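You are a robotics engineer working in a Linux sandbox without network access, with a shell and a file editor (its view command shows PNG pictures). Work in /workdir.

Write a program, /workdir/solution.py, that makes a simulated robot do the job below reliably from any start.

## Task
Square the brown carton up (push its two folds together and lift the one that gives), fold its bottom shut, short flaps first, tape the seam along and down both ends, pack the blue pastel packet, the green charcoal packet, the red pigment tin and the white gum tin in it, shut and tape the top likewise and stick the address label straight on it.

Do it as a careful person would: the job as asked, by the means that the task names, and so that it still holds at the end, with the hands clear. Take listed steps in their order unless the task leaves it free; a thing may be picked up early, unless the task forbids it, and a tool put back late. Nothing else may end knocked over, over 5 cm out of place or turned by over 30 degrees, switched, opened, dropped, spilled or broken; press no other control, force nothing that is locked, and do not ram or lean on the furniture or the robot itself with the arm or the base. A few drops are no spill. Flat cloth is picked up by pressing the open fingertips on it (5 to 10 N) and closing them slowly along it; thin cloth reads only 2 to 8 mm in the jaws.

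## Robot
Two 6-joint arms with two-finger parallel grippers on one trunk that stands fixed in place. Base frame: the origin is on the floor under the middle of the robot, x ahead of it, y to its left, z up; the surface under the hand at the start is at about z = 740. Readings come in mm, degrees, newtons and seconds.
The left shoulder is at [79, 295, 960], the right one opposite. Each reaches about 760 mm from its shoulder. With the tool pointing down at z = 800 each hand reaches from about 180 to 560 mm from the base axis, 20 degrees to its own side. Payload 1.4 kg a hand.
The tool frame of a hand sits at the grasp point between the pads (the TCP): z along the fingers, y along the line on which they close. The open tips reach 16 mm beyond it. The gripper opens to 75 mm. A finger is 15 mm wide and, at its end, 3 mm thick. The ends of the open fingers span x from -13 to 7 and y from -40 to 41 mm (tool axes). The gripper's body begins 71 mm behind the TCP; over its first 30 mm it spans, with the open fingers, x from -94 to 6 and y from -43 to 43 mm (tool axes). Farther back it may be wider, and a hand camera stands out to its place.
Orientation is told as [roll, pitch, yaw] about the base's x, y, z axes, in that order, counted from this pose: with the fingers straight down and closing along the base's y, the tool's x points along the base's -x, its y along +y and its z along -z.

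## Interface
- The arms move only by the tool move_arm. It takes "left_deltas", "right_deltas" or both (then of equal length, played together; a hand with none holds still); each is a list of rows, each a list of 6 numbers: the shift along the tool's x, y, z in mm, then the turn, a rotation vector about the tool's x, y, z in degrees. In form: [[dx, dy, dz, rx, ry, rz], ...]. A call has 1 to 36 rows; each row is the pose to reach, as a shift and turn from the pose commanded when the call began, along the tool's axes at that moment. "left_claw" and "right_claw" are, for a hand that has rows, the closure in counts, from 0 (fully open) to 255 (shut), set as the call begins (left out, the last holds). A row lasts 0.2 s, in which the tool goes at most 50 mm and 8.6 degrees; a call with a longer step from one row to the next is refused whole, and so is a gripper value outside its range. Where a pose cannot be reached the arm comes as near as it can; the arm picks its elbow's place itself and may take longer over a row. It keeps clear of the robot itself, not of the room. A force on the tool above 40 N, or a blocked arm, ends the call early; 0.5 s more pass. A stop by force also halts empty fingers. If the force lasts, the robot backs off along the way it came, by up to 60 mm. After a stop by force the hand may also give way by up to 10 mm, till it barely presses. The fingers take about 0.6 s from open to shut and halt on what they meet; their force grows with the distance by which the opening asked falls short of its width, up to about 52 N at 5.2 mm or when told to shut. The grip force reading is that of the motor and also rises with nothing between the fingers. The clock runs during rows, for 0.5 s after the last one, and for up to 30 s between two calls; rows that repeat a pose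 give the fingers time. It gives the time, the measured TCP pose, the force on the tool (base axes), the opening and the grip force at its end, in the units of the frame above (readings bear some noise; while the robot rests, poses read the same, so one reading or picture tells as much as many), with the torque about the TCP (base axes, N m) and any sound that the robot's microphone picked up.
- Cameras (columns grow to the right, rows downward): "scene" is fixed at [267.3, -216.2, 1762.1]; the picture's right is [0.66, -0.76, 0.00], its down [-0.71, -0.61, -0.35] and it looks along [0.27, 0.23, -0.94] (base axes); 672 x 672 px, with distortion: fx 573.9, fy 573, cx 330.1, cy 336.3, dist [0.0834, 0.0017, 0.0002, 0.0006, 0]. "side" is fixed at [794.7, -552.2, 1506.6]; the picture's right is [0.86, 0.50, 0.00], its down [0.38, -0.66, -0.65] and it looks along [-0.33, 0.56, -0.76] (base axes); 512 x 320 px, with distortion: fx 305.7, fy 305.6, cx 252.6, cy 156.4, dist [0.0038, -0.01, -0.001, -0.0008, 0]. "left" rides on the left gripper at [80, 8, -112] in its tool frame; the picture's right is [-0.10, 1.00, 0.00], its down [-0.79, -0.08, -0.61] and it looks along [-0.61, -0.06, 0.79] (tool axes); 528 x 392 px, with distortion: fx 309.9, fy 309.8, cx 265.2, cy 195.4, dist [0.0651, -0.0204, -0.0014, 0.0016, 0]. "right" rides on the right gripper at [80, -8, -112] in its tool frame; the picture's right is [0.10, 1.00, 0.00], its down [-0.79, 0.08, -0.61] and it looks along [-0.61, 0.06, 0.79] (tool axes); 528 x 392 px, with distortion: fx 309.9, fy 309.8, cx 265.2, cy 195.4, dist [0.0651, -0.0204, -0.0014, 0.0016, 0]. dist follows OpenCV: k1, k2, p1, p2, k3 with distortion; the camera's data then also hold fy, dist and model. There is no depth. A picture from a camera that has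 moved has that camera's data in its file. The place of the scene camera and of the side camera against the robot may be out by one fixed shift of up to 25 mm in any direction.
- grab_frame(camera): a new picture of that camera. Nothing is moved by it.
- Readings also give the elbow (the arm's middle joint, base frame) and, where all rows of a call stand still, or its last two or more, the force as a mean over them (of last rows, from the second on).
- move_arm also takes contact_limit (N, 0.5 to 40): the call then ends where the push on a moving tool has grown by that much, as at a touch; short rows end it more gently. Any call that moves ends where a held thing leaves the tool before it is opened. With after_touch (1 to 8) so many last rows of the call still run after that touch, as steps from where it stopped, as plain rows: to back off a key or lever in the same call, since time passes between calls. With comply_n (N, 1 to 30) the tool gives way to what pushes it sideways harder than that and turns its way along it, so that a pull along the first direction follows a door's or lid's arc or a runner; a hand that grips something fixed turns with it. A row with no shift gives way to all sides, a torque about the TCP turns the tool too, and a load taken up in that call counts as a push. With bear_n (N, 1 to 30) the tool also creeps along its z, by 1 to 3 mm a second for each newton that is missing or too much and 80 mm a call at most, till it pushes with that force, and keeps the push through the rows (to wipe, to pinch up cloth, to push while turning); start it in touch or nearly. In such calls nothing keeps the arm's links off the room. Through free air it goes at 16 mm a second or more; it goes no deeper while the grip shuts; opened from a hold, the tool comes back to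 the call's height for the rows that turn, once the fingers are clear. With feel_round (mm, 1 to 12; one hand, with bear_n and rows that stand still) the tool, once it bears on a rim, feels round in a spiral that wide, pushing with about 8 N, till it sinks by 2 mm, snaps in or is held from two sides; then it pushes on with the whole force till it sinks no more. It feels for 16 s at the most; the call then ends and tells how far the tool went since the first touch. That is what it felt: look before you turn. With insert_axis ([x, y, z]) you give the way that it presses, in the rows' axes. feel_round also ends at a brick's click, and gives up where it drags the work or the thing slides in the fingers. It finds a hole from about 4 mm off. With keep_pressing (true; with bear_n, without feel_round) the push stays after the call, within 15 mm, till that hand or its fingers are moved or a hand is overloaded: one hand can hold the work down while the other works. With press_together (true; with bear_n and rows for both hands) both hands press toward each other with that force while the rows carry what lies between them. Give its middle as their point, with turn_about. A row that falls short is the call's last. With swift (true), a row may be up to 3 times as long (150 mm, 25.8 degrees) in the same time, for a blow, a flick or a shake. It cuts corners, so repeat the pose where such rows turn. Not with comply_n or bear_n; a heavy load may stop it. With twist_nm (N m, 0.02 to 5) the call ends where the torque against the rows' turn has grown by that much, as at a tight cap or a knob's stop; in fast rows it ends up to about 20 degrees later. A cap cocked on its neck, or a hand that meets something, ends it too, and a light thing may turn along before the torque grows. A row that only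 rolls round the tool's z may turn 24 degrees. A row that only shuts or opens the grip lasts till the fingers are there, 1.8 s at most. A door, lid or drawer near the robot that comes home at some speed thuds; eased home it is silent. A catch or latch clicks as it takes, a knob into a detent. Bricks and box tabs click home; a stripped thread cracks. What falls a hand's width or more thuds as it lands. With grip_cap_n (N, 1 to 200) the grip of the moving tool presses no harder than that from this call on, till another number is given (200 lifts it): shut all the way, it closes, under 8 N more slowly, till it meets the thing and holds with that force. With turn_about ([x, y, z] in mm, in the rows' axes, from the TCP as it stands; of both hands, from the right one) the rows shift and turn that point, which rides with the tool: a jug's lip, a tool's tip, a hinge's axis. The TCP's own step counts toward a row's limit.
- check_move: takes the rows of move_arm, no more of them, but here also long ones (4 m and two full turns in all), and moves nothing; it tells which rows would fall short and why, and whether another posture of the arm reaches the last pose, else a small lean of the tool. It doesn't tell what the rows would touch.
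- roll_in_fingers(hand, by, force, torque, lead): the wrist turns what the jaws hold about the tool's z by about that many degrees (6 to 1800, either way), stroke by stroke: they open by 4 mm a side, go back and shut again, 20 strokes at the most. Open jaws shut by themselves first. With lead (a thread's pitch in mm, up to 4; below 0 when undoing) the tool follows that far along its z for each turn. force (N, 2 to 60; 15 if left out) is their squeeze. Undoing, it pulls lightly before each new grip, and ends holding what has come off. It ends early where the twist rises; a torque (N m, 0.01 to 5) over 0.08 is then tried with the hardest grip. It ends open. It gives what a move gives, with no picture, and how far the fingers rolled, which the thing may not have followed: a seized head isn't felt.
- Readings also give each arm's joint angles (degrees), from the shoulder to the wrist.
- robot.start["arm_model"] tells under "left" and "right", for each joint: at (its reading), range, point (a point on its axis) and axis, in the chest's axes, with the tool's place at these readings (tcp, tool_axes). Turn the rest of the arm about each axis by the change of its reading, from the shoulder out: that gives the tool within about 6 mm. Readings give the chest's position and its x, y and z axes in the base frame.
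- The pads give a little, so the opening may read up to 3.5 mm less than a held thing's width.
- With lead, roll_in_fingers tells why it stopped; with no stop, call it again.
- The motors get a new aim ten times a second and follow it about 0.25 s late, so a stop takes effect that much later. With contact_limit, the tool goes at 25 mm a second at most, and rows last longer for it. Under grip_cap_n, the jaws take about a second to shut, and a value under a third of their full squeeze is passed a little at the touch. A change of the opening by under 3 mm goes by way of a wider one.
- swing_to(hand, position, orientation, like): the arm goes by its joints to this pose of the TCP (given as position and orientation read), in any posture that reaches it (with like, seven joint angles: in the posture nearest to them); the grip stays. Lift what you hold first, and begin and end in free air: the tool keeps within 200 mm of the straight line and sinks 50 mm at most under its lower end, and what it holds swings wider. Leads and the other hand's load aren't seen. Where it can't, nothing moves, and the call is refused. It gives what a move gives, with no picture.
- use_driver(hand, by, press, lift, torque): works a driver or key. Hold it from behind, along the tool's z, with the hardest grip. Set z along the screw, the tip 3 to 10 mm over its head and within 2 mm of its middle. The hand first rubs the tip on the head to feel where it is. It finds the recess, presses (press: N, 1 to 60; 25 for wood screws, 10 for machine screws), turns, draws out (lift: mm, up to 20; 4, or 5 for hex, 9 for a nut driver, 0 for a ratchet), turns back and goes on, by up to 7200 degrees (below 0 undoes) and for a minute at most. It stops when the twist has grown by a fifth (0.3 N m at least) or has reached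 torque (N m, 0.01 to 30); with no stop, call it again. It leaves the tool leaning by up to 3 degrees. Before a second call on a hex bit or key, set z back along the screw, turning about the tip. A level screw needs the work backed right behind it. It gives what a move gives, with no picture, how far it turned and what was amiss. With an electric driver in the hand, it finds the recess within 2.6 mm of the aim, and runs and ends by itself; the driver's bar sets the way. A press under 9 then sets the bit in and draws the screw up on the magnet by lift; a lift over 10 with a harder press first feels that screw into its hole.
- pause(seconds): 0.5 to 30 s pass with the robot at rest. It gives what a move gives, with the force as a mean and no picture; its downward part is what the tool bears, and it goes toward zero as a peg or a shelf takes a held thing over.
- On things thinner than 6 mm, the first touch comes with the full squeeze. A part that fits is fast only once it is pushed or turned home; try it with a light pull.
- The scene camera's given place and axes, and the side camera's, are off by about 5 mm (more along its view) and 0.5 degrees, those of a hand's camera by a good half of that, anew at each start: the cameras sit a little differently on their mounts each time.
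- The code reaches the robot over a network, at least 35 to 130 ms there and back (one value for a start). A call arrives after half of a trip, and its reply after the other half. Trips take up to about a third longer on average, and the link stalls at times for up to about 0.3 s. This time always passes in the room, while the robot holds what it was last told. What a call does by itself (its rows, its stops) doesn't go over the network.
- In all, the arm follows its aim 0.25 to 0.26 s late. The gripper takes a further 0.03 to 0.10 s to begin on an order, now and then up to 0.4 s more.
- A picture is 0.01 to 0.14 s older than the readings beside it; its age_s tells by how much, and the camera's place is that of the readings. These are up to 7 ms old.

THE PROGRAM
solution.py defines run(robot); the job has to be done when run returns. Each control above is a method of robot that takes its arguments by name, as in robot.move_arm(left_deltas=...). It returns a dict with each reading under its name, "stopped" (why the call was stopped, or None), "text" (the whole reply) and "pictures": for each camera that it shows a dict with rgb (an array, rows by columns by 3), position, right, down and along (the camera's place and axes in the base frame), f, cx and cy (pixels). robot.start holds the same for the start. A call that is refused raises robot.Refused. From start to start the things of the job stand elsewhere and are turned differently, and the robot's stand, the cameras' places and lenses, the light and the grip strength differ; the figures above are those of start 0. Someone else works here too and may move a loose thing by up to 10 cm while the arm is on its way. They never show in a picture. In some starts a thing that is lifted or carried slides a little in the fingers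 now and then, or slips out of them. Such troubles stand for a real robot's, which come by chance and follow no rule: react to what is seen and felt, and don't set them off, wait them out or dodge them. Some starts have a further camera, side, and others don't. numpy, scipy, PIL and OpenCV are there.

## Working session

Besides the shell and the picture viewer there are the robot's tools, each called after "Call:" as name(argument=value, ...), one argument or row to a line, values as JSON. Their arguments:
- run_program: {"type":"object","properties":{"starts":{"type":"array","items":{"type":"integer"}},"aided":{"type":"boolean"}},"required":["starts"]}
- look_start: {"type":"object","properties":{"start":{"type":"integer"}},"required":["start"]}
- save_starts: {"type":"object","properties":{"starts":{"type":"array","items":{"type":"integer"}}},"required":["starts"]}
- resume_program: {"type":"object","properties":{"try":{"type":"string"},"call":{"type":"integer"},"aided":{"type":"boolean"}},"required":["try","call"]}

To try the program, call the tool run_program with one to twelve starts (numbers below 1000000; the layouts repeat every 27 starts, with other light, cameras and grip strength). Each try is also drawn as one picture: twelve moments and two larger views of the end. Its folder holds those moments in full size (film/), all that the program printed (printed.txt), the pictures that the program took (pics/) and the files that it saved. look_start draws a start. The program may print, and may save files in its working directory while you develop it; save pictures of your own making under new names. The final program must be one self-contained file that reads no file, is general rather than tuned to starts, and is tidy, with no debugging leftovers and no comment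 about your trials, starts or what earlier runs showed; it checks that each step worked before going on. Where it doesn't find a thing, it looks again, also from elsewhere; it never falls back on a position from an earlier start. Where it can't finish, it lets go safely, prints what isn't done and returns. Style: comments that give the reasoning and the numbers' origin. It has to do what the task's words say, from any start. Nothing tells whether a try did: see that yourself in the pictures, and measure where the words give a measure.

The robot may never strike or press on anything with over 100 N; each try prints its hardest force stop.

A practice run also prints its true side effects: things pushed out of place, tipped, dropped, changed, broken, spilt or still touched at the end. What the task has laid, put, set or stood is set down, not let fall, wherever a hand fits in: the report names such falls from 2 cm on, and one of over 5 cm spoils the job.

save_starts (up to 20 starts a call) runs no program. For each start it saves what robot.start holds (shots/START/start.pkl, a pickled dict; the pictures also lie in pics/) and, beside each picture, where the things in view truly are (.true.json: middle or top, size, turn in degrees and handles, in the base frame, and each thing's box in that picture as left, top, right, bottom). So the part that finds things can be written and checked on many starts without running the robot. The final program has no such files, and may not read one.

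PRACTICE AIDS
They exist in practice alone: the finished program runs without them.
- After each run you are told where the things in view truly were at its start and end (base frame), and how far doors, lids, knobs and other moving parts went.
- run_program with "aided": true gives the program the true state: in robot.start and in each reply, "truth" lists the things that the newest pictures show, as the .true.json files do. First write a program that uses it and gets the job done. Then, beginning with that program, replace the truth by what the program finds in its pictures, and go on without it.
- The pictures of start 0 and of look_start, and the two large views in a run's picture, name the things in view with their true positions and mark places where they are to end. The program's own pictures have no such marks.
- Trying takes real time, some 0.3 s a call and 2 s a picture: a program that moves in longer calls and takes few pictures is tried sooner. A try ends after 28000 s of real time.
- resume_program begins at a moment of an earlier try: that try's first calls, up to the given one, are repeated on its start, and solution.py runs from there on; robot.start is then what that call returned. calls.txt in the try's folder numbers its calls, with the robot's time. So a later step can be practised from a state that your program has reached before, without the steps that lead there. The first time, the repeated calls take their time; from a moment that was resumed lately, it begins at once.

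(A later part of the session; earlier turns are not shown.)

```bash
cd /workdir; cat src/95_run.py; cat src/75_opening.py
```

```text
# ---------------------------------------------------------------- the job

TRIES = 5


def draw_back(scene):
    """End all pushes and raise the hands off the work; turning the shoulders up is possible from any posture."""
    body = scene.body
    with suppress(GiveUp):
        body.move({hand: Goal(*body.pose(hand)) for hand in HANDS}, rows=2)
    for hand in HANDS:
        if hand not in scene.in_hand:
            body.grip(hand, body.opening(hand) + 15)
    body.play({hand: (between(body.q(hand), body.q(hand) - vec(0, 16, -4, 0, 0, 0), 8).clip(*RANGE.T), np.zeros((8, 3)))
               for hand in HANDS})


def recover(scene):
    """After a mishap: put back what the hands still hold, and find what they have lost or may have moved."""
    for hand in [hand for hand in scene.in_hand if not scene.holds(hand)]:
        scene.lost[hand] = scene.in_hand.pop(hand), scene.body.pose(hand)[0]
        scene.body.arms[hand].empty()
    draw_back(scene)
    for hand, held in list(scene.in_hand.items()):
        if held.name == "gun":
            put_gun_back(scene)
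        elif held.name in GOODS:
            place, axes = chained(held.thing.pose, held.grasp)
            scene.body.travel({hand: Goal(place + 55 * Z, axes)}, scene.room())
            set_down(scene, hand, held.thing.pose)
    if scene.carton_doubts:
        find_carton(scene)
    for hand, (held, place) in list(scene.lost.items()):
        areas = [(hand, patch(*spot[:2], 250, 250)) for spot in (place, held.thing.place, place)]
        scene.body.grip(hand, 75)
        try:
            scene.hunt(held.name, [], areas + WHOLE_TABLE, fallen=True)
        except GiveUp:
            # What was lost over the open carton and is nowhere on the table has fallen into it.
            within = carried(inverse(scene.things["carton"].pose), place)[0]
            if not (held.name in GOODS and scene.turned_over and norm(within[:2]) < LENGTH / 2):
                raise
            scene.packed[held.name] = within
        del scene.lost[hand]


def attempt(scene, step, *details):
    """Do a step, and again after a mishap."""
    for count in range(TRIES):
        try:
            if count:
                recover(scene)
            return step(scene, *details)
        except (GiveUp, scene.body.robot.Refused) as mishap:
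            if count == TRIES - 1:
                raise GiveUp(mishap) from None
            print(f"{mishap}; trying again")


def find_everything(scene):
    scene.things.clear()
    survey(scene)
    choose_places(scene)


def clear_the_table(scene):
    for name in sorted(GOODS, key=lambda name: norm(scene.things[name].place - shoulder("left"))):
        attempt(scene, park, name)


def square_up(scene):
    if scene.things["carton"].shape[CORNER] < 10:
        lay_out(scene)
    if scene.things["carton"].shape[CORNER] < 82:
        press_open(scene, 142)
        if see_carton(scene, 15, 8, 0).shape[CORNER] < 82:
            raise GiveUp("the carton sprang back")


def stand_carton(scene):
    if scene.things["carton"].build is lying_carton_parts:
        stand_up(scene)
        if see_carton(scene, 15).build is lying_carton_parts:
            raise GiveUp("the carton did not stay standing")


def fold_flaps(scene, creasing, least):
    crease(scene, creasing)
    if see_carton(scene).shape[TOP][list(creasing.flaps.values())].min() < least:
        raise GiveUp("a flap sprang back")


def fold_short_flaps(scene):
    within = 100 if scene.turned_over else 45
    slide_to(scene, scene.folding_spot, within)
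    if scene.things["carton"].shape[TOP][::2].max() > -5:
        spread_long_flaps(scene)
        slide_to(scene, scene.folding_spot, within + 10)
    fold_flaps(scene, SHORT, 70)


def fold_long_flaps(scene):
    slide_to(scene, scene.taping_spots[scene.turned_over], 20)
    fold_flaps(scene, LONG, 35)


def tape_shut(scene):
    slide_to(scene, scene.taping_spots[scene.turned_over], 35)
    tape_seam(scene)
    # The tape's edge can pass for that of a raised flap in one pair of pictures, but hardly in two.
    for _ in range(2):
        scene.things["carton"].shape[TOP] = 90
        if see_carton(scene, flaps=4).shape[TOP][::2].min() > 70:
            break
    else:
        raise GiveUp("a flap has come up under the tape")
    if not all(tape_shows(scene, hand) for hand in HANDS):
        raise GiveUp("the tape does not show all along the seam and down both ends")
    scene.things["carton"].shape[TOP] = 90


def return_gun(scene):
    shift_gun(scene, tuple(part[None] for part in scene.gun_home), 0)


JOB = [("find the things", find_everything), ("clear the table", clear_the_table), ("square the carton up", square_up),
       ("stand the carton up", stand_carton), ("fold the short bottom flaps", fold_short_flaps),
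       ("fold the long bottom flaps", fold_long_flaps), ("tape the bottom", tape_shut), ("turn the carton over", turn_over),
       *[(f"pack the {name}", pack, name) for name in GOODS], ("fold the short top flaps", fold_short_flaps),
       ("fold the long top flaps", fold_long_flaps), ("tape the top", tape_shut), ("put the gun back", return_gun),
       ("lay the label on", lay_label), ("press the label on", press_label)]


def run(robot):
    scene = Scene(robot)
    for count, (_, step, *details) in enumerate(JOB):
        try:
            attempt(scene, step, *details)
        except GiveUp as mishap:
            print(f"Gave up, as {mishap}.  Not done: " + ", ".join(entry[0] for entry in JOB[count:]) + ".")
            with suppress(GiveUp, robot.Refused):
                recover(scene)
            return
    with suppress(GiveUp, robot.Refused):
        scene.step_aside(*HANDS)


# ---------------------------------------------------------------- making the carton up

# Where the fingertips press on the flat carton to slide it: on its two upper walls, well apart.
FLAT_TIPS = {"left": vec((-40, 20, 11)), "right": vec((190, 20, 13))}


def lay_out(scene):
    """Bring the flat carton to where both hands can get at its folds."""
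    for _ in range(3):
        now, best = squaring_merit(scene, tuple(map(np.array, zip(scene.things["carton"].pose, scene.squaring_spot))))
        if now > best - 0.7:
            return
        drag(scene, "carton", FLAT_TIPS, scene.squaring_spot, 6)


def carton_guesses(scene):
    return dict.fromkeys([scene.things["carton"], *scene.carton_doubts])


def see_carton(scene, shift=10, corner=3, flaps=10, hands=HANDS, from_here=False):
    """Fit the carton to a picture from each of the hands, and to further ones if those leave a doubt."""
    old, views = scene.things["carton"], []
    spread = np.r_[shift, shift, 0, 0, 0, shift / 2.5, corner, np.zeros(4), np.full(4, flaps)]
    points = outline_of(old)[::3]
    for count, hand in enumerate(3 * hands):
        stay = from_here and count < len(hands)
        views.append(scene.picture(hand) if stay else scene.look(hand, points, distances=(300, 480), unlike=views))
        if count + 1 >= len(hands):
            # A fit only reaches some 20 degrees from where it begins, so the other possible states are tried too.
            # Little shows of a flap that is folded in, so it takes more than a few points to overrule the expected state.
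            fits = [scene.eyes.fit(guess, views, spread) for guess in carton_guesses(scene)]
            found = max(fits, key=lambda fit: fit.support + 8 * (fit is fits[0]))
            # The more views there are, the less likely is a chance fit.
            if found.share > 0.53 - 0.015 * len(views):
                scene.things["carton"], scene.carton_doubts = found, []
                return found
    scene.carton_doubts = scene.carton_doubts or [old]
    raise GiveUp("the carton was not seen as expected")


def find_carton(scene):
    """Find the carton anew after a mishap, in whichever of its possible states fits best."""
    guesses, views = carton_guesses(scene), []
    points = np.vstack([outline_of(guess) for guess in guesses])
    low, high = points.min(0) - 50, points.max(0) + 30
    room = Room([*scene.parts("carton"), fixed(block(*np.c_[low, high].ravel()))])
    for hand in 2 * HANDS:
        scene.step_aside(*HANDS)
        for _ in range(2):
            views.append(scene.look(hand, points[::len(points) // 24], room, distances=(350, 520), unlike=views))
        fits = []
        for guess in guesses:
            spread = np.r_[20, 20, 0, 0, 0, 8, 10, np.zeros(4), np.full(4, 15 * (guess.build is carton_parts))]
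            nearby = next(candidates(scene.eyes, views, guess, np.arange(-32, 33, 8), scene.edges, scene.parts("carton")))[0]
            fits += [scene.eyes.fit(start, views, spread) for start in (guess, nearby)]
        found = max(fits, key=lambda fit: fit.support)
        if found.share > 0.53 - 0.012 * len(views) and len(views) > 2:
            scene.things["carton"], scene.carton_doubts = found, []
            return
    raise GiveUp("the carton was not found")


# The push that turns the walls is great while they lie flat and falls as they rise: corner angles and newtons.
OPENING_PUSH = np.array([(0, 25), (10, 22), (20, 15), (30, 8), (45, 4), (60, 2), (75, 1), (108, 1), (114, 0)])
# Slid so far to the right, the carton stays clear of the feeder and within the right hand's reach as it leans over.
SLIDE = 110


def fold_goal(thing, hand, angle, slide=0, up=0, out=0, share=1):
    """Where a hand works on its fold of the lying carton at a corner angle, and its push."""
    u, v, _ = thing.axes.T
    push = -SIDE[hand] * np.interp(angle, *OPENING_PUSH.T) * u
    if hand == "left":
        # It holds the left fold back till the wall above that begins to lean over it.
        along, height = np.interp(angle, [108, 120, 135], [-123, -193, -263]), np.interp(angle, [108, 120, 135], [3, 63, 133])
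        lean, down = np.interp(angle, [85, 100], [35, 48]), np.interp(angle, [20, 35], [3, 1]) * (slide == 0)
        up += 12 * (slide > 0)
    else:
        # Leaning over the fold, the finger keeps it from riding up and off the tip.
        along, height = WIDTH * vec(*cs(angle)) + (115, np.interp(angle, [0, 10, 95, 135], [3, -10, -8, -14]))
        lean, down = np.interp(angle, [20, 85, 110, 135], [25, 10, 30, 35]), 2 * ramp(angle, 70, 100)
    # Once it is off the table, the right hand also points away from the robot, which eases its reach.
    forward = 20 * ramp(angle, 30, 75) * (hand == "right")
    return Goal(thing.place + (along + slide + SIDE[hand] * out) * u + (height + up) * Z,
                turn(v, -lean) @ axes_from(-Z, -v) @ about(1, -forward), share * (push - down * Z))


def squared(thing):
    """The lying carton as it comes to rest after it has been pressed open."""
    return thing.changed(np.r_[0.85 * SLIDE * thing.axes[:, 0], 0, 0, 0, 88 - thing.shape[CORNER], np.zeros(8)])


def press_open(scene, widest):
    """Push the two folds together and lead the right one, which gives, up and over to the widest angle."""
    body, start = scene.body, scene.things["carton"].shape[CORNER] - FLAT_CORNER

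    def goals(angle, **changes):
        return {hand: fold_goal(scene.things["carton"], hand, angle, **changes) for hand in HANDS}

    def follow(*stages):
        body.move({hand: [stage[hand] for stage in stages] for hand in HANDS}, rows=3)

    def lag():
        return sum(SIDE[hand] * (body.pose(hand)[0] - body.aim(hand).place) @ u for hand in HANDS)

    u = scene.things["carton"].axes[:, 0]
    scene.carton_doubts = [scene.things["carton"].changed(np.r_[share * SLIDE * u, 0, 0, 0, corner - start, np.zeros(8)])
                           for corner, share in ((0, 0), (25, 0), (55, 0), (85, 0.8))]
    body.travel(goals(start, up=70, out=17), scene.room(), dict.fromkeys(HANDS, 75))
    if not scene.confirm("carton", *HANDS):
        raise GiveUp("the carton was no longer in its place")
    body.move(goals(start, up=20, out=17, share=0), dict.fromkeys(HANDS, 0), step=12)
    body.settle(*HANDS)
    # The fingertips feel for the table, so as to catch folds that are only 7 mm thick.
    body.move({hand: goal._replace(force=-2 * Z) for hand, goal in goals(start, out=17).items()}, rows=6)
    follow(goals(start, share=0.2), goals(start, share=0.6), goals(start))
    follow(*[goals(max(angle, start)) for angle in (10, 20, 30, 45, 60, 75, 85)])
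    # A stiff carton is first lifted flat; the hands then lag, and press the harder till it gives.
    for share in (1, 4, 7, 10):
        if lag() > 40:
            follow(goals(85, share=share))
    if abs(lag()) > 45:
        raise GiveUp("the carton did not open between the fingertips")
    follow(*[goals(85, slide=slide) for slide in (1, SLIDE / 2, SLIDE)])
    follow(*[goals(angle, slide=SLIDE) for angle in (95, 108, 114, 120, (120 + widest) / 2, widest)])
    body.wait(4)
    body.move({"right": [goals(angle, slide=SLIDE, up=out / 2, out=out, share=0)["right"]
                         for angle, out in ((120, 0), (105, 5), (90, 15), (80, 50))]})
    scene.things["carton"] = squared(scene.things["carton"])


def standing(pose, corner, lower, upper):
    """The carton with an open or shut end on a table pose; lower and upper are the folds of short and long flaps."""
    foot = HEIGHT / 2 + (FLAP if lower[1] == 0 else BOARD)
    return Thing(carton_parts, (pose[0] + foot * Z, pose[1]), np.r_[corner, lower[::-1] * 2, upper[::-1] * 2])


def swing_up(thing, spot, along, pitch):
    """Poses of the fingertips as they stand the lying carton on the spot, holding its flap 30 mm from the edge."""
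    tilts, pivot = np.r_[0:91:10, 90], vec(0, HEIGHT / 2 + FLAP, 0)
    hinge = vec(WIDTH * cs(thing.shape[CORNER])[0] + along, -HEIGHT / 2, WIDTH + 1.5 * BOARD)
    # The wrist's range has them bend the flap out at first and in at the end, which about cancels.
    axes = about(0, -np.r_[np.linspace(pitch, 78, 10), 62]) @ axes_from(Y, X)
    tips = about(0, -tilts) @ (hinge - pivot) - (FLAP - 30) * axes[:, :, 2]
    # In the last pose they have let go and drawn back.
    tips[-1] = tips[-2] + 44 * Z
    # The edge that the carton turns on would jam if pushed, so it is drawn and lifted to its place in the first half.
    tips[:, 2] += np.interp(tilts, [10, 30, 50, 60, 80], [0, 8, 8, 4, 0])
    begin, end = chained(thing.pose, (pivot, np.eye(3))), chained(spot, (-(WIDTH / 2 + BOARD) * Y, np.eye(3)))
    places, axes = chained(stepped(begin, np.outer(ramp(tilts, 0, 50), pose_step(begin, end))), (tips, axes))
    # In the first pose the open jaws stand off the flap's edge.
    before = places[0] - 38 * thing.axes[:, 1] + (11 - (FLAP - 30) * cs(pitch)[1]) * Z
    return np.vstack([before, places]), axes[np.r_[0, :len(axes)]]


def stand_up(scene):
    """Lift the squared carton by its upper near flap, so that it swings over and stands on its top flaps."""
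    body, thing, room = scene.body, scene.things["carton"], scene.room("carton")
    choices, scores = [], []
    # It is set down as near to the folding spot as the right hand reaches.
    for right, along, pitch in zip(*grid(np.arange(0, 241, 20), np.arange(-60, 61, 30), [32, 40, 46])):
        spot = scene.folding_spot[0] - right * Y, scene.folding_spot[1]
        choices.append((spot, *swing_up(thing, spot, along, pitch)))
        scores.append(ease(body.arms["right"], *choices[-1][1:], room).min()
                      - right / 160 - pitch / 20 - (abs(along) > 30) - (pitch > 40))
    spot, places, axes = choices[best_of(scores, "lift the carton by its flap")[0]]
    body.travel({"left": ASIDE, "right": Goal(places[0], axes[0])}, scene.room(), {"right": 57})
    body.settle("right")
    body.move({"right": Goal(places[0] + 32 * thing.axes[:, 1] - 11 * Z)}, step=10)
    body.move({"right": Goal(places[1])}, {"right": 0}, rows=6, grip_cap_n=200)
    if not 0.5 < body.opening("right") < 7:
        raise GiveUp("the flap to lift the carton by was missed")
    scene.carton_doubts = [thing, standing(spot, thing.shape[CORNER], (0, 0), (0, 0))]
    body.move({"right": map(Goal, places[2:-1], axes[2:-1])}, step=15)
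    scene.things["carton"] = scene.carton_doubts[-1]
    body.grip("right", 45)
    body.move({"right": Goal(places[-1], axes[-1])}, step=15)
```

```bash
cd /workdir; cat src/70_goods.py src/85_gun.py src/45_finding.py
```

```text
# ---------------------------------------------------------------- sliding things over the table

# Of cardboard or tin on the table, as the hands feel it.
TABLE_FRICTION = 0.4


def drag_ways(scene, name, tips, target):
    """For each hand, the places and orientations of its fingertips as they slide a thing to the target pose."""
    thing, ways = scene.things[name], {}
    poses = list(zip(*poses_between(thing.pose, target, 3)))
    for hand, tip in tips.items():
        places = [carried(pose, tip)[0] for pose in poses]
        rooms = [scene.parts(name) + thing.build(pose, thing.shape) for pose in poses]
        if len(tips) == 2:
            for room, place, pose in zip(rooms, places, poses):
                far = carried(pose, tips[other(hand)])[0]
                room.append(fence((place + far) / 2, far - place))
        ways[hand] = list(zip(places, steer(scene.body.arms[hand], places, map(Room, rooms), [cone(-Z, 70)] * 3)))
    return ways


def drag(scene, name, tips, target, press):
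    """Slide a thing to the target pose by shut fingertips that press on it at tips (its own axes)."""
    body, ways = scene.body, drag_ways(scene, name, tips, target)
    above = {hand: Goal(way[0][0] + 45 * Z, way[0][1]) for hand, way in ways.items()}
    body.travel({**dict.fromkeys(HANDS, ASIDE), **above}, scene.room(), dict.fromkeys(tips, 75))
    before = scene.things[name].pose
    if not scene.confirm(name, *tips):
        raise GiveUp(f"the {name} was no longer in its place")
    shift = scene.things[name].place - before[0]
    body.move({hand: Goal(way[0][0] + shift + 15 * Z) for hand, way in ways.items()}, dict.fromkeys(tips, 0), rows=5)
    body.settle(*tips)
    body.move({hand: [Goal(way[0][0] + shift + 3 * Z), Goal(way[0][0] + shift, None, -press * Z)]
               for hand, way in ways.items()}, rows=3)
    pushes = {hand: TABLE_FRICTION * (press + 0.7) * unit(way[-1][0] - way[0][0] + 1e-6) - press * Z
              for hand, way in ways.items()}
    body.move({hand: [Goal(way[0][0] + shift, None, pushes[hand]), *[Goal(*key, pushes[hand]) for key in way[1:]],
                      Goal(*way[-1], -press * Z)] for hand, way in ways.items()}, step=8, rows=3)
    # The lean of the soft arms is taken back before they lift, or they would flick the thing on.
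    ends = {hand: body.pose(hand)[0] for hand in tips}
    body.move({hand: [Goal(ends[hand], None, -press * Z), Goal(ends[hand] + 4 * Z), Goal(ends[hand] + 50 * Z)]
               for hand in tips}, rows=2)
    moved = np.mean([ends[hand] - way[-1][0] for hand, way in ways.items()], 0) * vec(1, 1, 0)
    scene.things[name] = Thing(scene.things[name].build, (target[0] + moved, target[1]), scene.things[name].shape)
    for hand in tips:
        body.grip(hand, 75)
    scene.confirm(name, *tips)


# ---------------------------------------------------------------- handling the goods

# Firm enough for things of about 1 N, and a good deal less than the jaws' full squeeze on a cardboard packet.
GOODS_GRIP = 22


def extent(name):
    """Length, width and height of one of the goods."""
    return 2 * resting(GOODS[name]).parts()[0].shape.half


def foot(name):
    """Points round the foot of one of the goods, in its own axes."""
    ring = rz(np.arange(0, 360, 22.5))[:, :, 0]
    return (ring if "tin" in name else ring / np.abs(ring).max(1)[:, None]) * extent(name) / 2


def grasps(name):
    """Poses of the fingertips on one of the goods (own axes), and the hand's lean in each."""
    yaw, lean = grid(np.arange(0, 360, 5 if "tin" in name else 180), np.arange(-60, 61, 3))
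    axes, (c, s), height = rz(yaw) @ about(1, lean) @ DOWN, cs(np.abs(lean)), extent(name)[2]
    # The ends of the pads are to lie on the sides, over the middle, with the tips 5 mm clear of the table.
    # At a great lean the camera comes down to the table, and the grasp has to be higher.
    level = np.max([0 * s + height - 26, 5 + 7 * s, np.minimum(82 * s - 136 * c + 38, height - 6)], 0)
    return (9 * axes[:, :, 2] * vec(1, 1, 0) + np.outer(level, Z), axes), np.abs(lean)


def jaws_for(name):
    return min(75, extent(name)[1] + 24)


def grasp_merits(scene, hand, name, pose=None):
    poses, lean = grasps(name)
    places, axes = chained(pose or scene.things[name].pose, poses)
    scores = [ease(scene.body.arms[hand], places + up * Z, axes, scene.room(name), jaws_for(name)) for up in (0, 55)]
    # The jaws are to close level, also on a tin that lies on its side.
    return np.min(scores, 0) - (lean / 45) ** 2 - (axes[:, 2, 1] / 0.1) ** 2


def check_room(scene, hand, name, goal):
    """Another of the goods may have been moved or knocked to where a finger is to come down."""
    arm, view = scene.body.arms[hand], scene.picture(hand)
    neighbours = [near for near in GOODS if near in scene.things and near != name]
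    for near in neighbours:
        found = scene.search(near, [view])
        # At the rim of one picture, a place is good to no more than 12 mm.
        if found and found.share > 0.62 and norm(found.place - scene.things[near].place) > 12:
            scene.things[near] = found
    room = Room([part for near in neighbours for part in scene.things[near].parts()])
    if room.gaps(*arm.balls(arm.joints(*goal)[0])).min() < -1:
        raise GiveUp(f"there is no room for the fingers beside the {name}")


def take(scene, hand, name, suits=0):
    """Pick one of the goods up with the best grasp that suits what follows.  Gives the grasp."""
    body, poses = scene.body, grasps(name)[0]
    k = best_of(grasp_merits(scene, hand, name) + suits, f"take the {name}")
    grasp = poses[0][k], poses[1][k]
    place, axes = chained(scene.things[name].pose, grasp)
    body.travel({other(hand): ASIDE, hand: Goal(place + 55 * Z, axes)}, scene.room(), {hand: jaws_for(name)})
    place, axes = scene.hover(name, hand, grasp, 55)
    check_room(scene, hand, name, (place, axes))
    body.move({hand: Goal(place + 38 * Z, axes)}, rows=2)
    body.settle(hand)
    scene.in_hand[hand] = Held(name, scene.things.pop(name), grasp, extent(name)[1])
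    for height in (16, 0):
        body.move({hand: Goal(place + height * Z)}, step=9)
        if body.pose(hand)[0][2] > place[2] + height + 12:
            raise GiveUp(f"the fingers met something on their way down to the {name}")
    body.grip(hand, 0, rows=5, grip_cap_n=GOODS_GRIP)
    outline = np.vstack([foot(name), foot(name) + extent(name)[2] * Z])
    body.arms[hand].held = np.c_[carried(inverse(grasp), outline) + TIP, np.ones(len(outline))]
    body.move({hand: Goal(place + 16 * Z)}, step=8)
    scene.check_hold(hand)
    return grasp


def let_down(scene, hand, pose):
    """Lower what the hand holds to the pose and let it go."""
    body, held = scene.body, scene.in_hand[hand]
    place, axes = chained(pose, held.grasp)
    body.move({hand: Goal(place + 12 * Z, axes)}, step=15)
    body.settle(hand)
    body.move({hand: Goal(place - Z, axes, -Z)}, step=5)
    scene.check_hold(hand)
    body.grip(hand, held.width + 12)
    body.arms[hand].empty()
    scene.things[scene.in_hand.pop(hand).name] = Thing(held.thing.build, pose)


def set_down(scene, hand, pose):
    let_down(scene, hand, pose)
    scene.body.move({hand: Goal(scene.body.aim(hand).place + 45 * Z)}, step=12)


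def finger_room(name):
    """Points round one of the goods and, as a packet can only be grasped across, round the open fingers (own axes)."""
    return foot(name) * vec(1, 1 if "tin" in name else (jaws_for(name) + 8) / extent(name)[1], 1)


def parking_merit(scene, name, pose):
    """Above 0 where one of the goods is out of the carton's way and the left hand can take it from straight above."""
    points, others = carried(pose, foot(name)), [good for good in GOODS if good in scene.things and good != name]
    from_things = np.minimum(
        free_plan([corners_of(part) for part in scene.parts(name, "carton")])(carried(pose, finger_room(name))),
        free_plan([carried(scene.things[good].pose, finger_room(good)) for good in others])(points)).min(-1)
    from_zones = free_plan(carton_zones(scene), scene.edges)(points).min(-1)
    reach = norm((pose[0] - shoulder("left"))[..., :2])
    # The upright hand has to get down beside the open carton.  That can wait till the first goods are out of the way.
    hand = carried(pose, foot(name) * (52 / extent(name)[0] * 2 if "tin" in name else vec(210, 96, 0) / extent(name)))
    beside = free_plan([carried(scene.packing_spot, FOOTPRINT)])(hand).min(-1).clip(min=0 if scene.turned_over else 21)
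    return np.min([(from_things - 16) / 20, (from_zones - 18) / 20, (beside - 20) / 20, (470 - reach) / 30, (reach - 250) / 30], 0)


def shift_good(scene, hand, name):
    """Carry one of the goods to a parking place or, with the right hand, to where the left one can take over."""
    body, arm = scene.body, scene.body.arms[hand]
    grasp = take(scene, hand, name)
    poses = on_table(*grid(np.arange(220, 640, 10.0), np.arange(-50, 520, 10.0), np.arange(0, 360, 15.0)))
    if hand == "left":
        # Filling the table closely from its left edge leaves the most room for the others.
        spare = parking_merit(scene, name, poses).clip(max=np.interp(scene.edges[0], (320, 355), (1, 0.3)))
        liking = carried(poses, finger_room(name))[..., 1].min(1) / 100
    else:
        gap = free_plan([corners_of(part) for part in scene.parts(name)], scene.edges)
        spare = (gap(carried(poses, foot(name))).min(-1) - 10) / 20
        liking = -norm((poses[0] - shoulder("left"))[:, :2]).clip(min=470) / 60
    places, axes = chained(poses, grasp)
    q, margin = arm.joints(places, axes)
    merit = np.where((spare > 0) & (margin > 2), 2 * spare.clip(max=1) + liking, -np.inf)
    merit -= np.abs(q - body.q(hand)).max(1) / 150
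    best = np.argsort(-merit)[:1500]
    held, arm.held = arm.held, NOTHING
    room, jaws = scene.room(name), jaws_for(name)
    scores = merit[best] + np.min([ease(arm, places[best] + up * Z, axes[best], room, jaws) for up in (0, 45)], 0)
    if hand == "left":
        # For packing, it is going to be taken from straight above.
        own, lean = grasps(name)
        scores += np.max([ease(arm, *chained((poses[0][best], poses[1][best]), (own[0][k], own[1][k])), room, jaws)
                          for k in np.flatnonzero(lean == 0)[::6 if "tin" in name else 1]], 0)
    arm.held = held
    k = best[best_of(scores, f"put the {name} aside")]
    body.carry_low(hand, Goal(places[k], axes[k]), scene.room(name))
    set_down(scene, hand, (poses[0][k], poses[1][k]))


def draw_near(scene, name):
    """Slide one of the goods by the shortest clear line to where a hand can grasp it."""
    thing = scene.things[name]
    gap = free_plan([corners_of(part) for part in scene.parts(name)], scene.edges)
    now = gap(carried(thing.pose, foot(name))).min()
    for length, hand, bend in zip(*grid(np.arange(30, 200, 20), HANDS, [0, 25, -25, 50, -50, 80, -80])):
        way = rz(heading(shoulder(hand) - thing.place) + bend)[:, 0]
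        target, short = (thing.place + length * way, thing.axes), (thing.place + (length - 15) * way, thing.axes)
        if (gap(carried(poses_between(thing.pose, target, 12), foot(name))).min() > min(now - 3, 12)
                and min(grasp_merits(scene, hand, name, pose).max() for pose in (target, short)) > -2.5):
            # Pressed well behind its middle, a tin is further from tipping forward.
            tips = {hand: (extent(name)[2] * Z - 10 * way @ thing.axes)[None]}
            try:
                drag_ways(scene, name, tips, target)
            except GiveUp:
                continue
            return drag(scene, name, tips, target, 4.5)
    raise GiveUp(f"the {name} is out of reach")


def parked(scene, name):
    thing = scene.things[name]
    return (upright(thing) and parking_merit(scene, name, thing.pose) > -0.25
            and np.isfinite(grasp_merits(scene, "left", name)[grasps(name)[1] < 10]).any())


def park(scene, name):
    """See that one of the goods lies ready for packing, out of the carton's way."""
    for _ in range(6):
        if parked(scene, name):
            return
        # If it cannot be grasped, a neighbour may be in the way.
        apart = {good: norm(scene.things[good].place - scene.things[name].place) for good in GOODS if good in scene.things}
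        for good in sorted(apart, key=apart.get):
            # What the right hand takes has to be picked up once more, so the left one may strain a little further.
            merits = [grasp_merits(scene, hand, good).max() - 1.0 * (hand == "right") for hand in HANDS]
            if np.isfinite(merits).any() and apart[good] < 110 and not parked(scene, good):
                shift_good(scene, HANDS[np.argmax(merits)], good)
                break
        else:
            draw_near(scene, name)
    raise GiveUp(f"the {name} could not be put aside")


# ---------------------------------------------------------------- handling the tape gun

# The gun's weight and its centre of gravity, and balls that cover its handle, roll and nose.
GUN_LOAD = 3.9, vec(-130, 48, 0)
GUN_BALLS = vec(*[(x, 33.5, 0, 19) for x in (-280, -250, -220)],
                *[(-107 + 36 * c, 60.5 + 36 * s, z, 20) for c, s in zip(*cs(np.arange(0, 360, 45))) for z in (-8, 8)],
                *[(x, y, z, 15) for x, y in ((0, 0), (-25, 15), (-50, 10)) for z in (-14, 14)])
HANDLE, GUN_JAWS = 21, 62
# Poses of the fingertips on the handle, as near to the roll as they fit.  The wrist can only hold the gun nose down
# with the camera toward the nose; where the gun is kept, it can mostly only take it the other way round.
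TAPING_GRASP = vec(-190, 33.5, -18.5), about(1, -8) @ np.diag([1.0, -1, -1])
SHIFTING_GRASPS = [(vec(-200 - max(0, 22 - lean), 33.5, -18), about(1, -lean) @ DOWN) for lean in range(0, 56, 5)]


def holding_gun(arm, grasp):
    """The arm with the gun in its fingers; from now on its goals are those of the roller."""
    place, axes = inverse(grasp)
    own = place + TIP, axes
    arm.point, arm.opening = own[0], HANDLE
    arm.load = GUN_LOAD[0], carried(own, GUN_LOAD[1])[0]
    arm.held = np.c_[carried(own, GUN_BALLS[:, :3]), GUN_BALLS[:, 3]]
    return arm


def gun_ease(scene, poses, grasp):
    """How well the empty right hand comes down to a grasp of the gun, lying at each of the poses."""
    places, axes = chained(poses, grasp)
    return np.min([ease(scene.body.arms["right"], places + up * Z, axes, scene.room("gun"), GUN_JAWS) for up in (0, 70)], 0)


def take_gun(scene, grasp):
    body = scene.body
    place, axes = chained(scene.things["gun"].pose, grasp)
    body.travel({"right": Goal(place + 70 * Z, axes)}, scene.room(), {"right": GUN_JAWS})
    place, axes = scene.hover("gun", "right", grasp, 70)
    body.move({"right": Goal(place + 45 * Z, axes)}, rows=2)
    body.settle("right")
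    body.move({"right": Goal(place)}, step=9)
    body.grip("right", 0, rows=5, grip_cap_n=200)
    gun = scene.things.pop("gun")
    scene.gun_home, scene.in_hand["right"] = scene.gun_home or gun.pose, Held("gun", gun, grasp, HANDLE)
    holding_gun(body.arms["right"], grasp)
    body.move({"right": Goal(gun.place + 14 * Z)}, step=5)
    scene.check_hold("right")


def put_gun(scene, pose):
    """Lower the gun from just above a pose on the table, and let it go."""
    body, axes = scene.body, pose[1] @ scene.in_hand["right"].grasp[1]
    body.move({"right": Goal(pose[0] + 14 * Z, axes)}, step=12)
    body.settle("right")
    body.move({"right": Goal(pose[0], axes)}, step=5)
    scene.check_hold("right")
    body.arms["right"].empty()
    body.move({"right": body.aim("right")}, rows=3)
    body.grip("right", GUN_JAWS)
    scene.things[scene.in_hand.pop("right").name] = Thing(gun_parts, pose)
    body.move({"right": Goal(body.aim("right").place + 70 * Z)}, step=14)
    scene.confirm("gun", "right")


def put_gun_back(scene):
    """Lay the gun down again where it was taken from."""
    _, gun, grasp, _ = scene.in_hand["right"]
    scene.body.travel({"left": ASIDE, "right": Goal(gun.place + 70 * Z, gun.axes @ grasp[1])}, scene.room())
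    put_gun(scene, gun.pose)


def shift_gun(scene, poses, merit):
    """Move the gun, barely clear of the table, to the best of the poses that one grasp serves."""
    here = scene.things["gun"].pose
    scores = [merit + gun_ease(scene, poses, grasp) + gun_ease(scene, (here[0][None], here[1][None]), grasp)
              for grasp in SHIFTING_GRASPS]
    g, k = best_of(scores, "move the gun")
    grasp, pose = SHIFTING_GRASPS[g], (poses[0][k], poses[1][k])
    take_gun(scene, grasp)
    scene.body.carry_low("right", Goal(pose[0], pose[1] @ grasp[1]), scene.room("gun"))
    put_gun(scene, pose)


def ready_gun(scene):
    """Lay the gun beside the carton's way, turned so that it can be taken for taping."""
    middles, axes = on_table(*grid(np.arange(240, 600, 12.0), np.arange(-660, -300, 12.0), np.arange(0, 100, 6.0)))
    poses = middles - axes @ GUN_LOAD[1] + GUN_HEIGHT * Z, axes
    centres, radii = carried(poses, GUN_BALLS[:, :3]), GUN_BALLS[:, 3]
    from_things = (free_plan([corners_of(part) for part in scene.parts("gun")])(centres) - radii).min(-1)
    from_zones = (free_plan(carton_zones(scene))(centres) - radii).min(-1)
    # The handle may stick out over the table's edge.
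    spare = np.min([(from_things - 20) / 20, (from_zones - 30) / 90, (middles[:, 0] - scene.edges[0] - 60) / 30], 0)
    able = np.flatnonzero(spare > 0)
    merit = 2 * spare[able].clip(max=1) + 2 * gun_ease(scene, (poses[0][able], axes[able]), TAPING_GRASP)
    merit -= norm(poses[0][able] - scene.things["gun"].place) / 400
    best = np.argsort(-merit)[:300]
    shift_gun(scene, (poses[0][able[best]], axes[able[best]]), merit[best])


def fetch_gun(scene):
    """Take the gun in the grasp for taping, and lift it."""
    for _ in range(3):
        place, axes = scene.things["gun"].pose
        if gun_ease(scene, (place[None], axes[None]), TAPING_GRASP)[0] > -0.7:
            take_gun(scene, TAPING_GRASP)
            return scene.body.move({"right": Goal(scene.in_hand["right"].thing.place + 70 * Z)}, step=12)
        ready_gun(scene)
    raise GiveUp("the gun could not be laid ready")


def held_gun_parts(pads, slip):
    """The gun in the taping grasp with the TCP at a pose, after it has slid and turned between the pads."""
    pose = chained(stepped(pads, slip), inverse(chained(TAPING_GRASP, (-TIP, np.eye(3)))))
    return gun_parts(pose, ()) + gun_underside_parts(pose, ())


def true_grasp(scene):
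    """How the gun sits in the fingers, as the left camera shows it: its weight may have turned it between the pads."""
    arm, views = scene.body.arms["right"], []
    pads = arm.chain(scene.body.q("right"))[:2]
    gun = Thing(held_gun_parts, pads, np.zeros(6))
    points = carried(gun.parts()[0].pose, vec((10, 0, 0), (-50, 0, 0), (-107, 110, 0), (-160, 40, 0), (-220, 33, 0)))
    for count in range(5):
        views.append(scene.look("left", points, distances=(260, 400), unlike=views))
        if count:
            found = scene.eyes.fit(gun, views, np.r_[np.zeros(6), 6, 2, 4, 2, 8, 1.5])
            # The fingers hide much of it; the more views there are, the less likely is a chance fit.
            if found.share > 0.53 - 0.03 * count:
                return chained(inverse(found.parts()[0].pose), chained(pads, (TIP, np.eye(3))))
    raise GiveUp("the gun was not seen in the fingers")


# ---------------------------------------------------------------- finding things on the table

# The table as a plan of square cells; rows run along x, columns along y.
CELL = 4.0
PLAN = np.stack(np.meshgrid(np.arange(110, 950, CELL), np.arange(-760, 600, CELL), [0.0], indexing="ij"), -1)[:, :, 0]


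def corners_of(part):
    return part.pose[0] + part.shape.corners @ part.pose[1].T


def outline_of(thing):
    return np.vstack([corners_of(part) for part in thing.parts()])


def colour_plan(eyes, views, colour, height, known=()):
    """How far the views agree, from 0 to 1, that each cell has the colour; known parts are looked past."""
    total, count = 0, 0.5
    for view in views:
        camera = eyes.camera(view)
        covered = np.zeros(view.free.shape, np.float32)
        # What has no colour in the model, as the card at the back, can only be mistaken for something white.
        for part in (part for part in known if part.colour or colour == "white"):
            corners, depths = view.project(camera, corners_of(part))
            if depths.min() > 20:
                cv2.fillConvexPoly(covered, cv2.convexHull(corners.astype(np.int32)), 1)
        pixels, depth = view.project(camera, PLAN + height * Z)
        seen = view.shows(pixels, depth) & (view.sample(covered, pixels) == 0)
        total = total + seen * likeness(colour, view.sample(view.image, pixels))
        count = count + seen
    return (total / count).astype(np.float32)


def table_edges(eyes, views):
    """x of the table's front edge and y of its left one: where the plan turns grey along most of a line."""
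    grey = colour_plan(eyes, views, "grey", TABLE)
    xs, ys = PLAN[:, 0, 0], PLAN[0, :, 1]
    step = np.r_[-np.linspace(0.2, 1, 8), np.linspace(1, 0.2, 8)]
    front = xs[np.correlate(grey[xs < 500][:, np.abs(ys + 100) < 500].mean(1), step).argmax() + 8] - CELL / 2
    near = (xs > front + 20) & (xs < 540)
    return front, ys[ys > 350][np.correlate(grey[near][:, ys > 350].mean(0), step).argmin() + 8] - CELL / 2


def candidates(eyes, views, thing, yaws, edges, known, count=3):
    """Poses at which the thing's footprint has its colours and the band round it has not, the best first."""
    scores = np.zeros((len(yaws), *PLAN.shape[:2]), np.float32)
    for colour in sorted({part.colour for part in thing.parts()} - {None, "pale"}):
        pieces = [corners_of(part) - thing.place for part in thing.parts() if part.colour == colour]
        corners = np.vstack(pieces)
        # A white thing shows best by its lit top, the others by their sides.
        # At any one height, a tall thing also covers what lies before or behind it.
        low, high = thing.place[2] + np.sort(corners[:, 2])[[0, -1]]
        heights = [high] if colour == "white" else [low + 15, high - 30] if high - low > 90 else [(low + high) / 2]
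        plan = np.min([colour_plan(eyes, views, colour, height, known) for height in heights], 0)
        # The floor tells nothing: it is as brown as a carton that juts out over it.
        plan[(PLAN[..., 0] < edges[0]) | (PLAN[..., 1] > edges[1])] = 0.5 * (colour == "brown")
        half = int(norm(corners).max() / CELL) + 6
        for score, yaw in zip(scores, yaws):
            inside = np.zeros((2 * half + 1,) * 2, np.float32)
            for piece in pieces:
                cells = (piece @ rz(yaw).T)[:, 1::-1] / CELL + half
                cv2.fillConvexPoly(inside, cv2.convexHull((16 * cells).astype(np.int32)), 1, shift=4)
            band = cv2.dilate(inside, np.ones((9, 9))) - inside
            score += cv2.filter2D(plan, -1, inside / inside.sum() - band / band.sum(), borderType=cv2.BORDER_REPLICATE)
    for _ in range(count):
        k, i, j = np.unravel_index(scores.argmax(), scores.shape)
        yield Thing(thing.build, (PLAN[i, j] + thing.place[2] * Z, rz(yaws[k]) @ thing.axes), thing.shape), scores.max()
        scores[:, norm(PLAN - PLAN[i, j]) < 40] = -1
```

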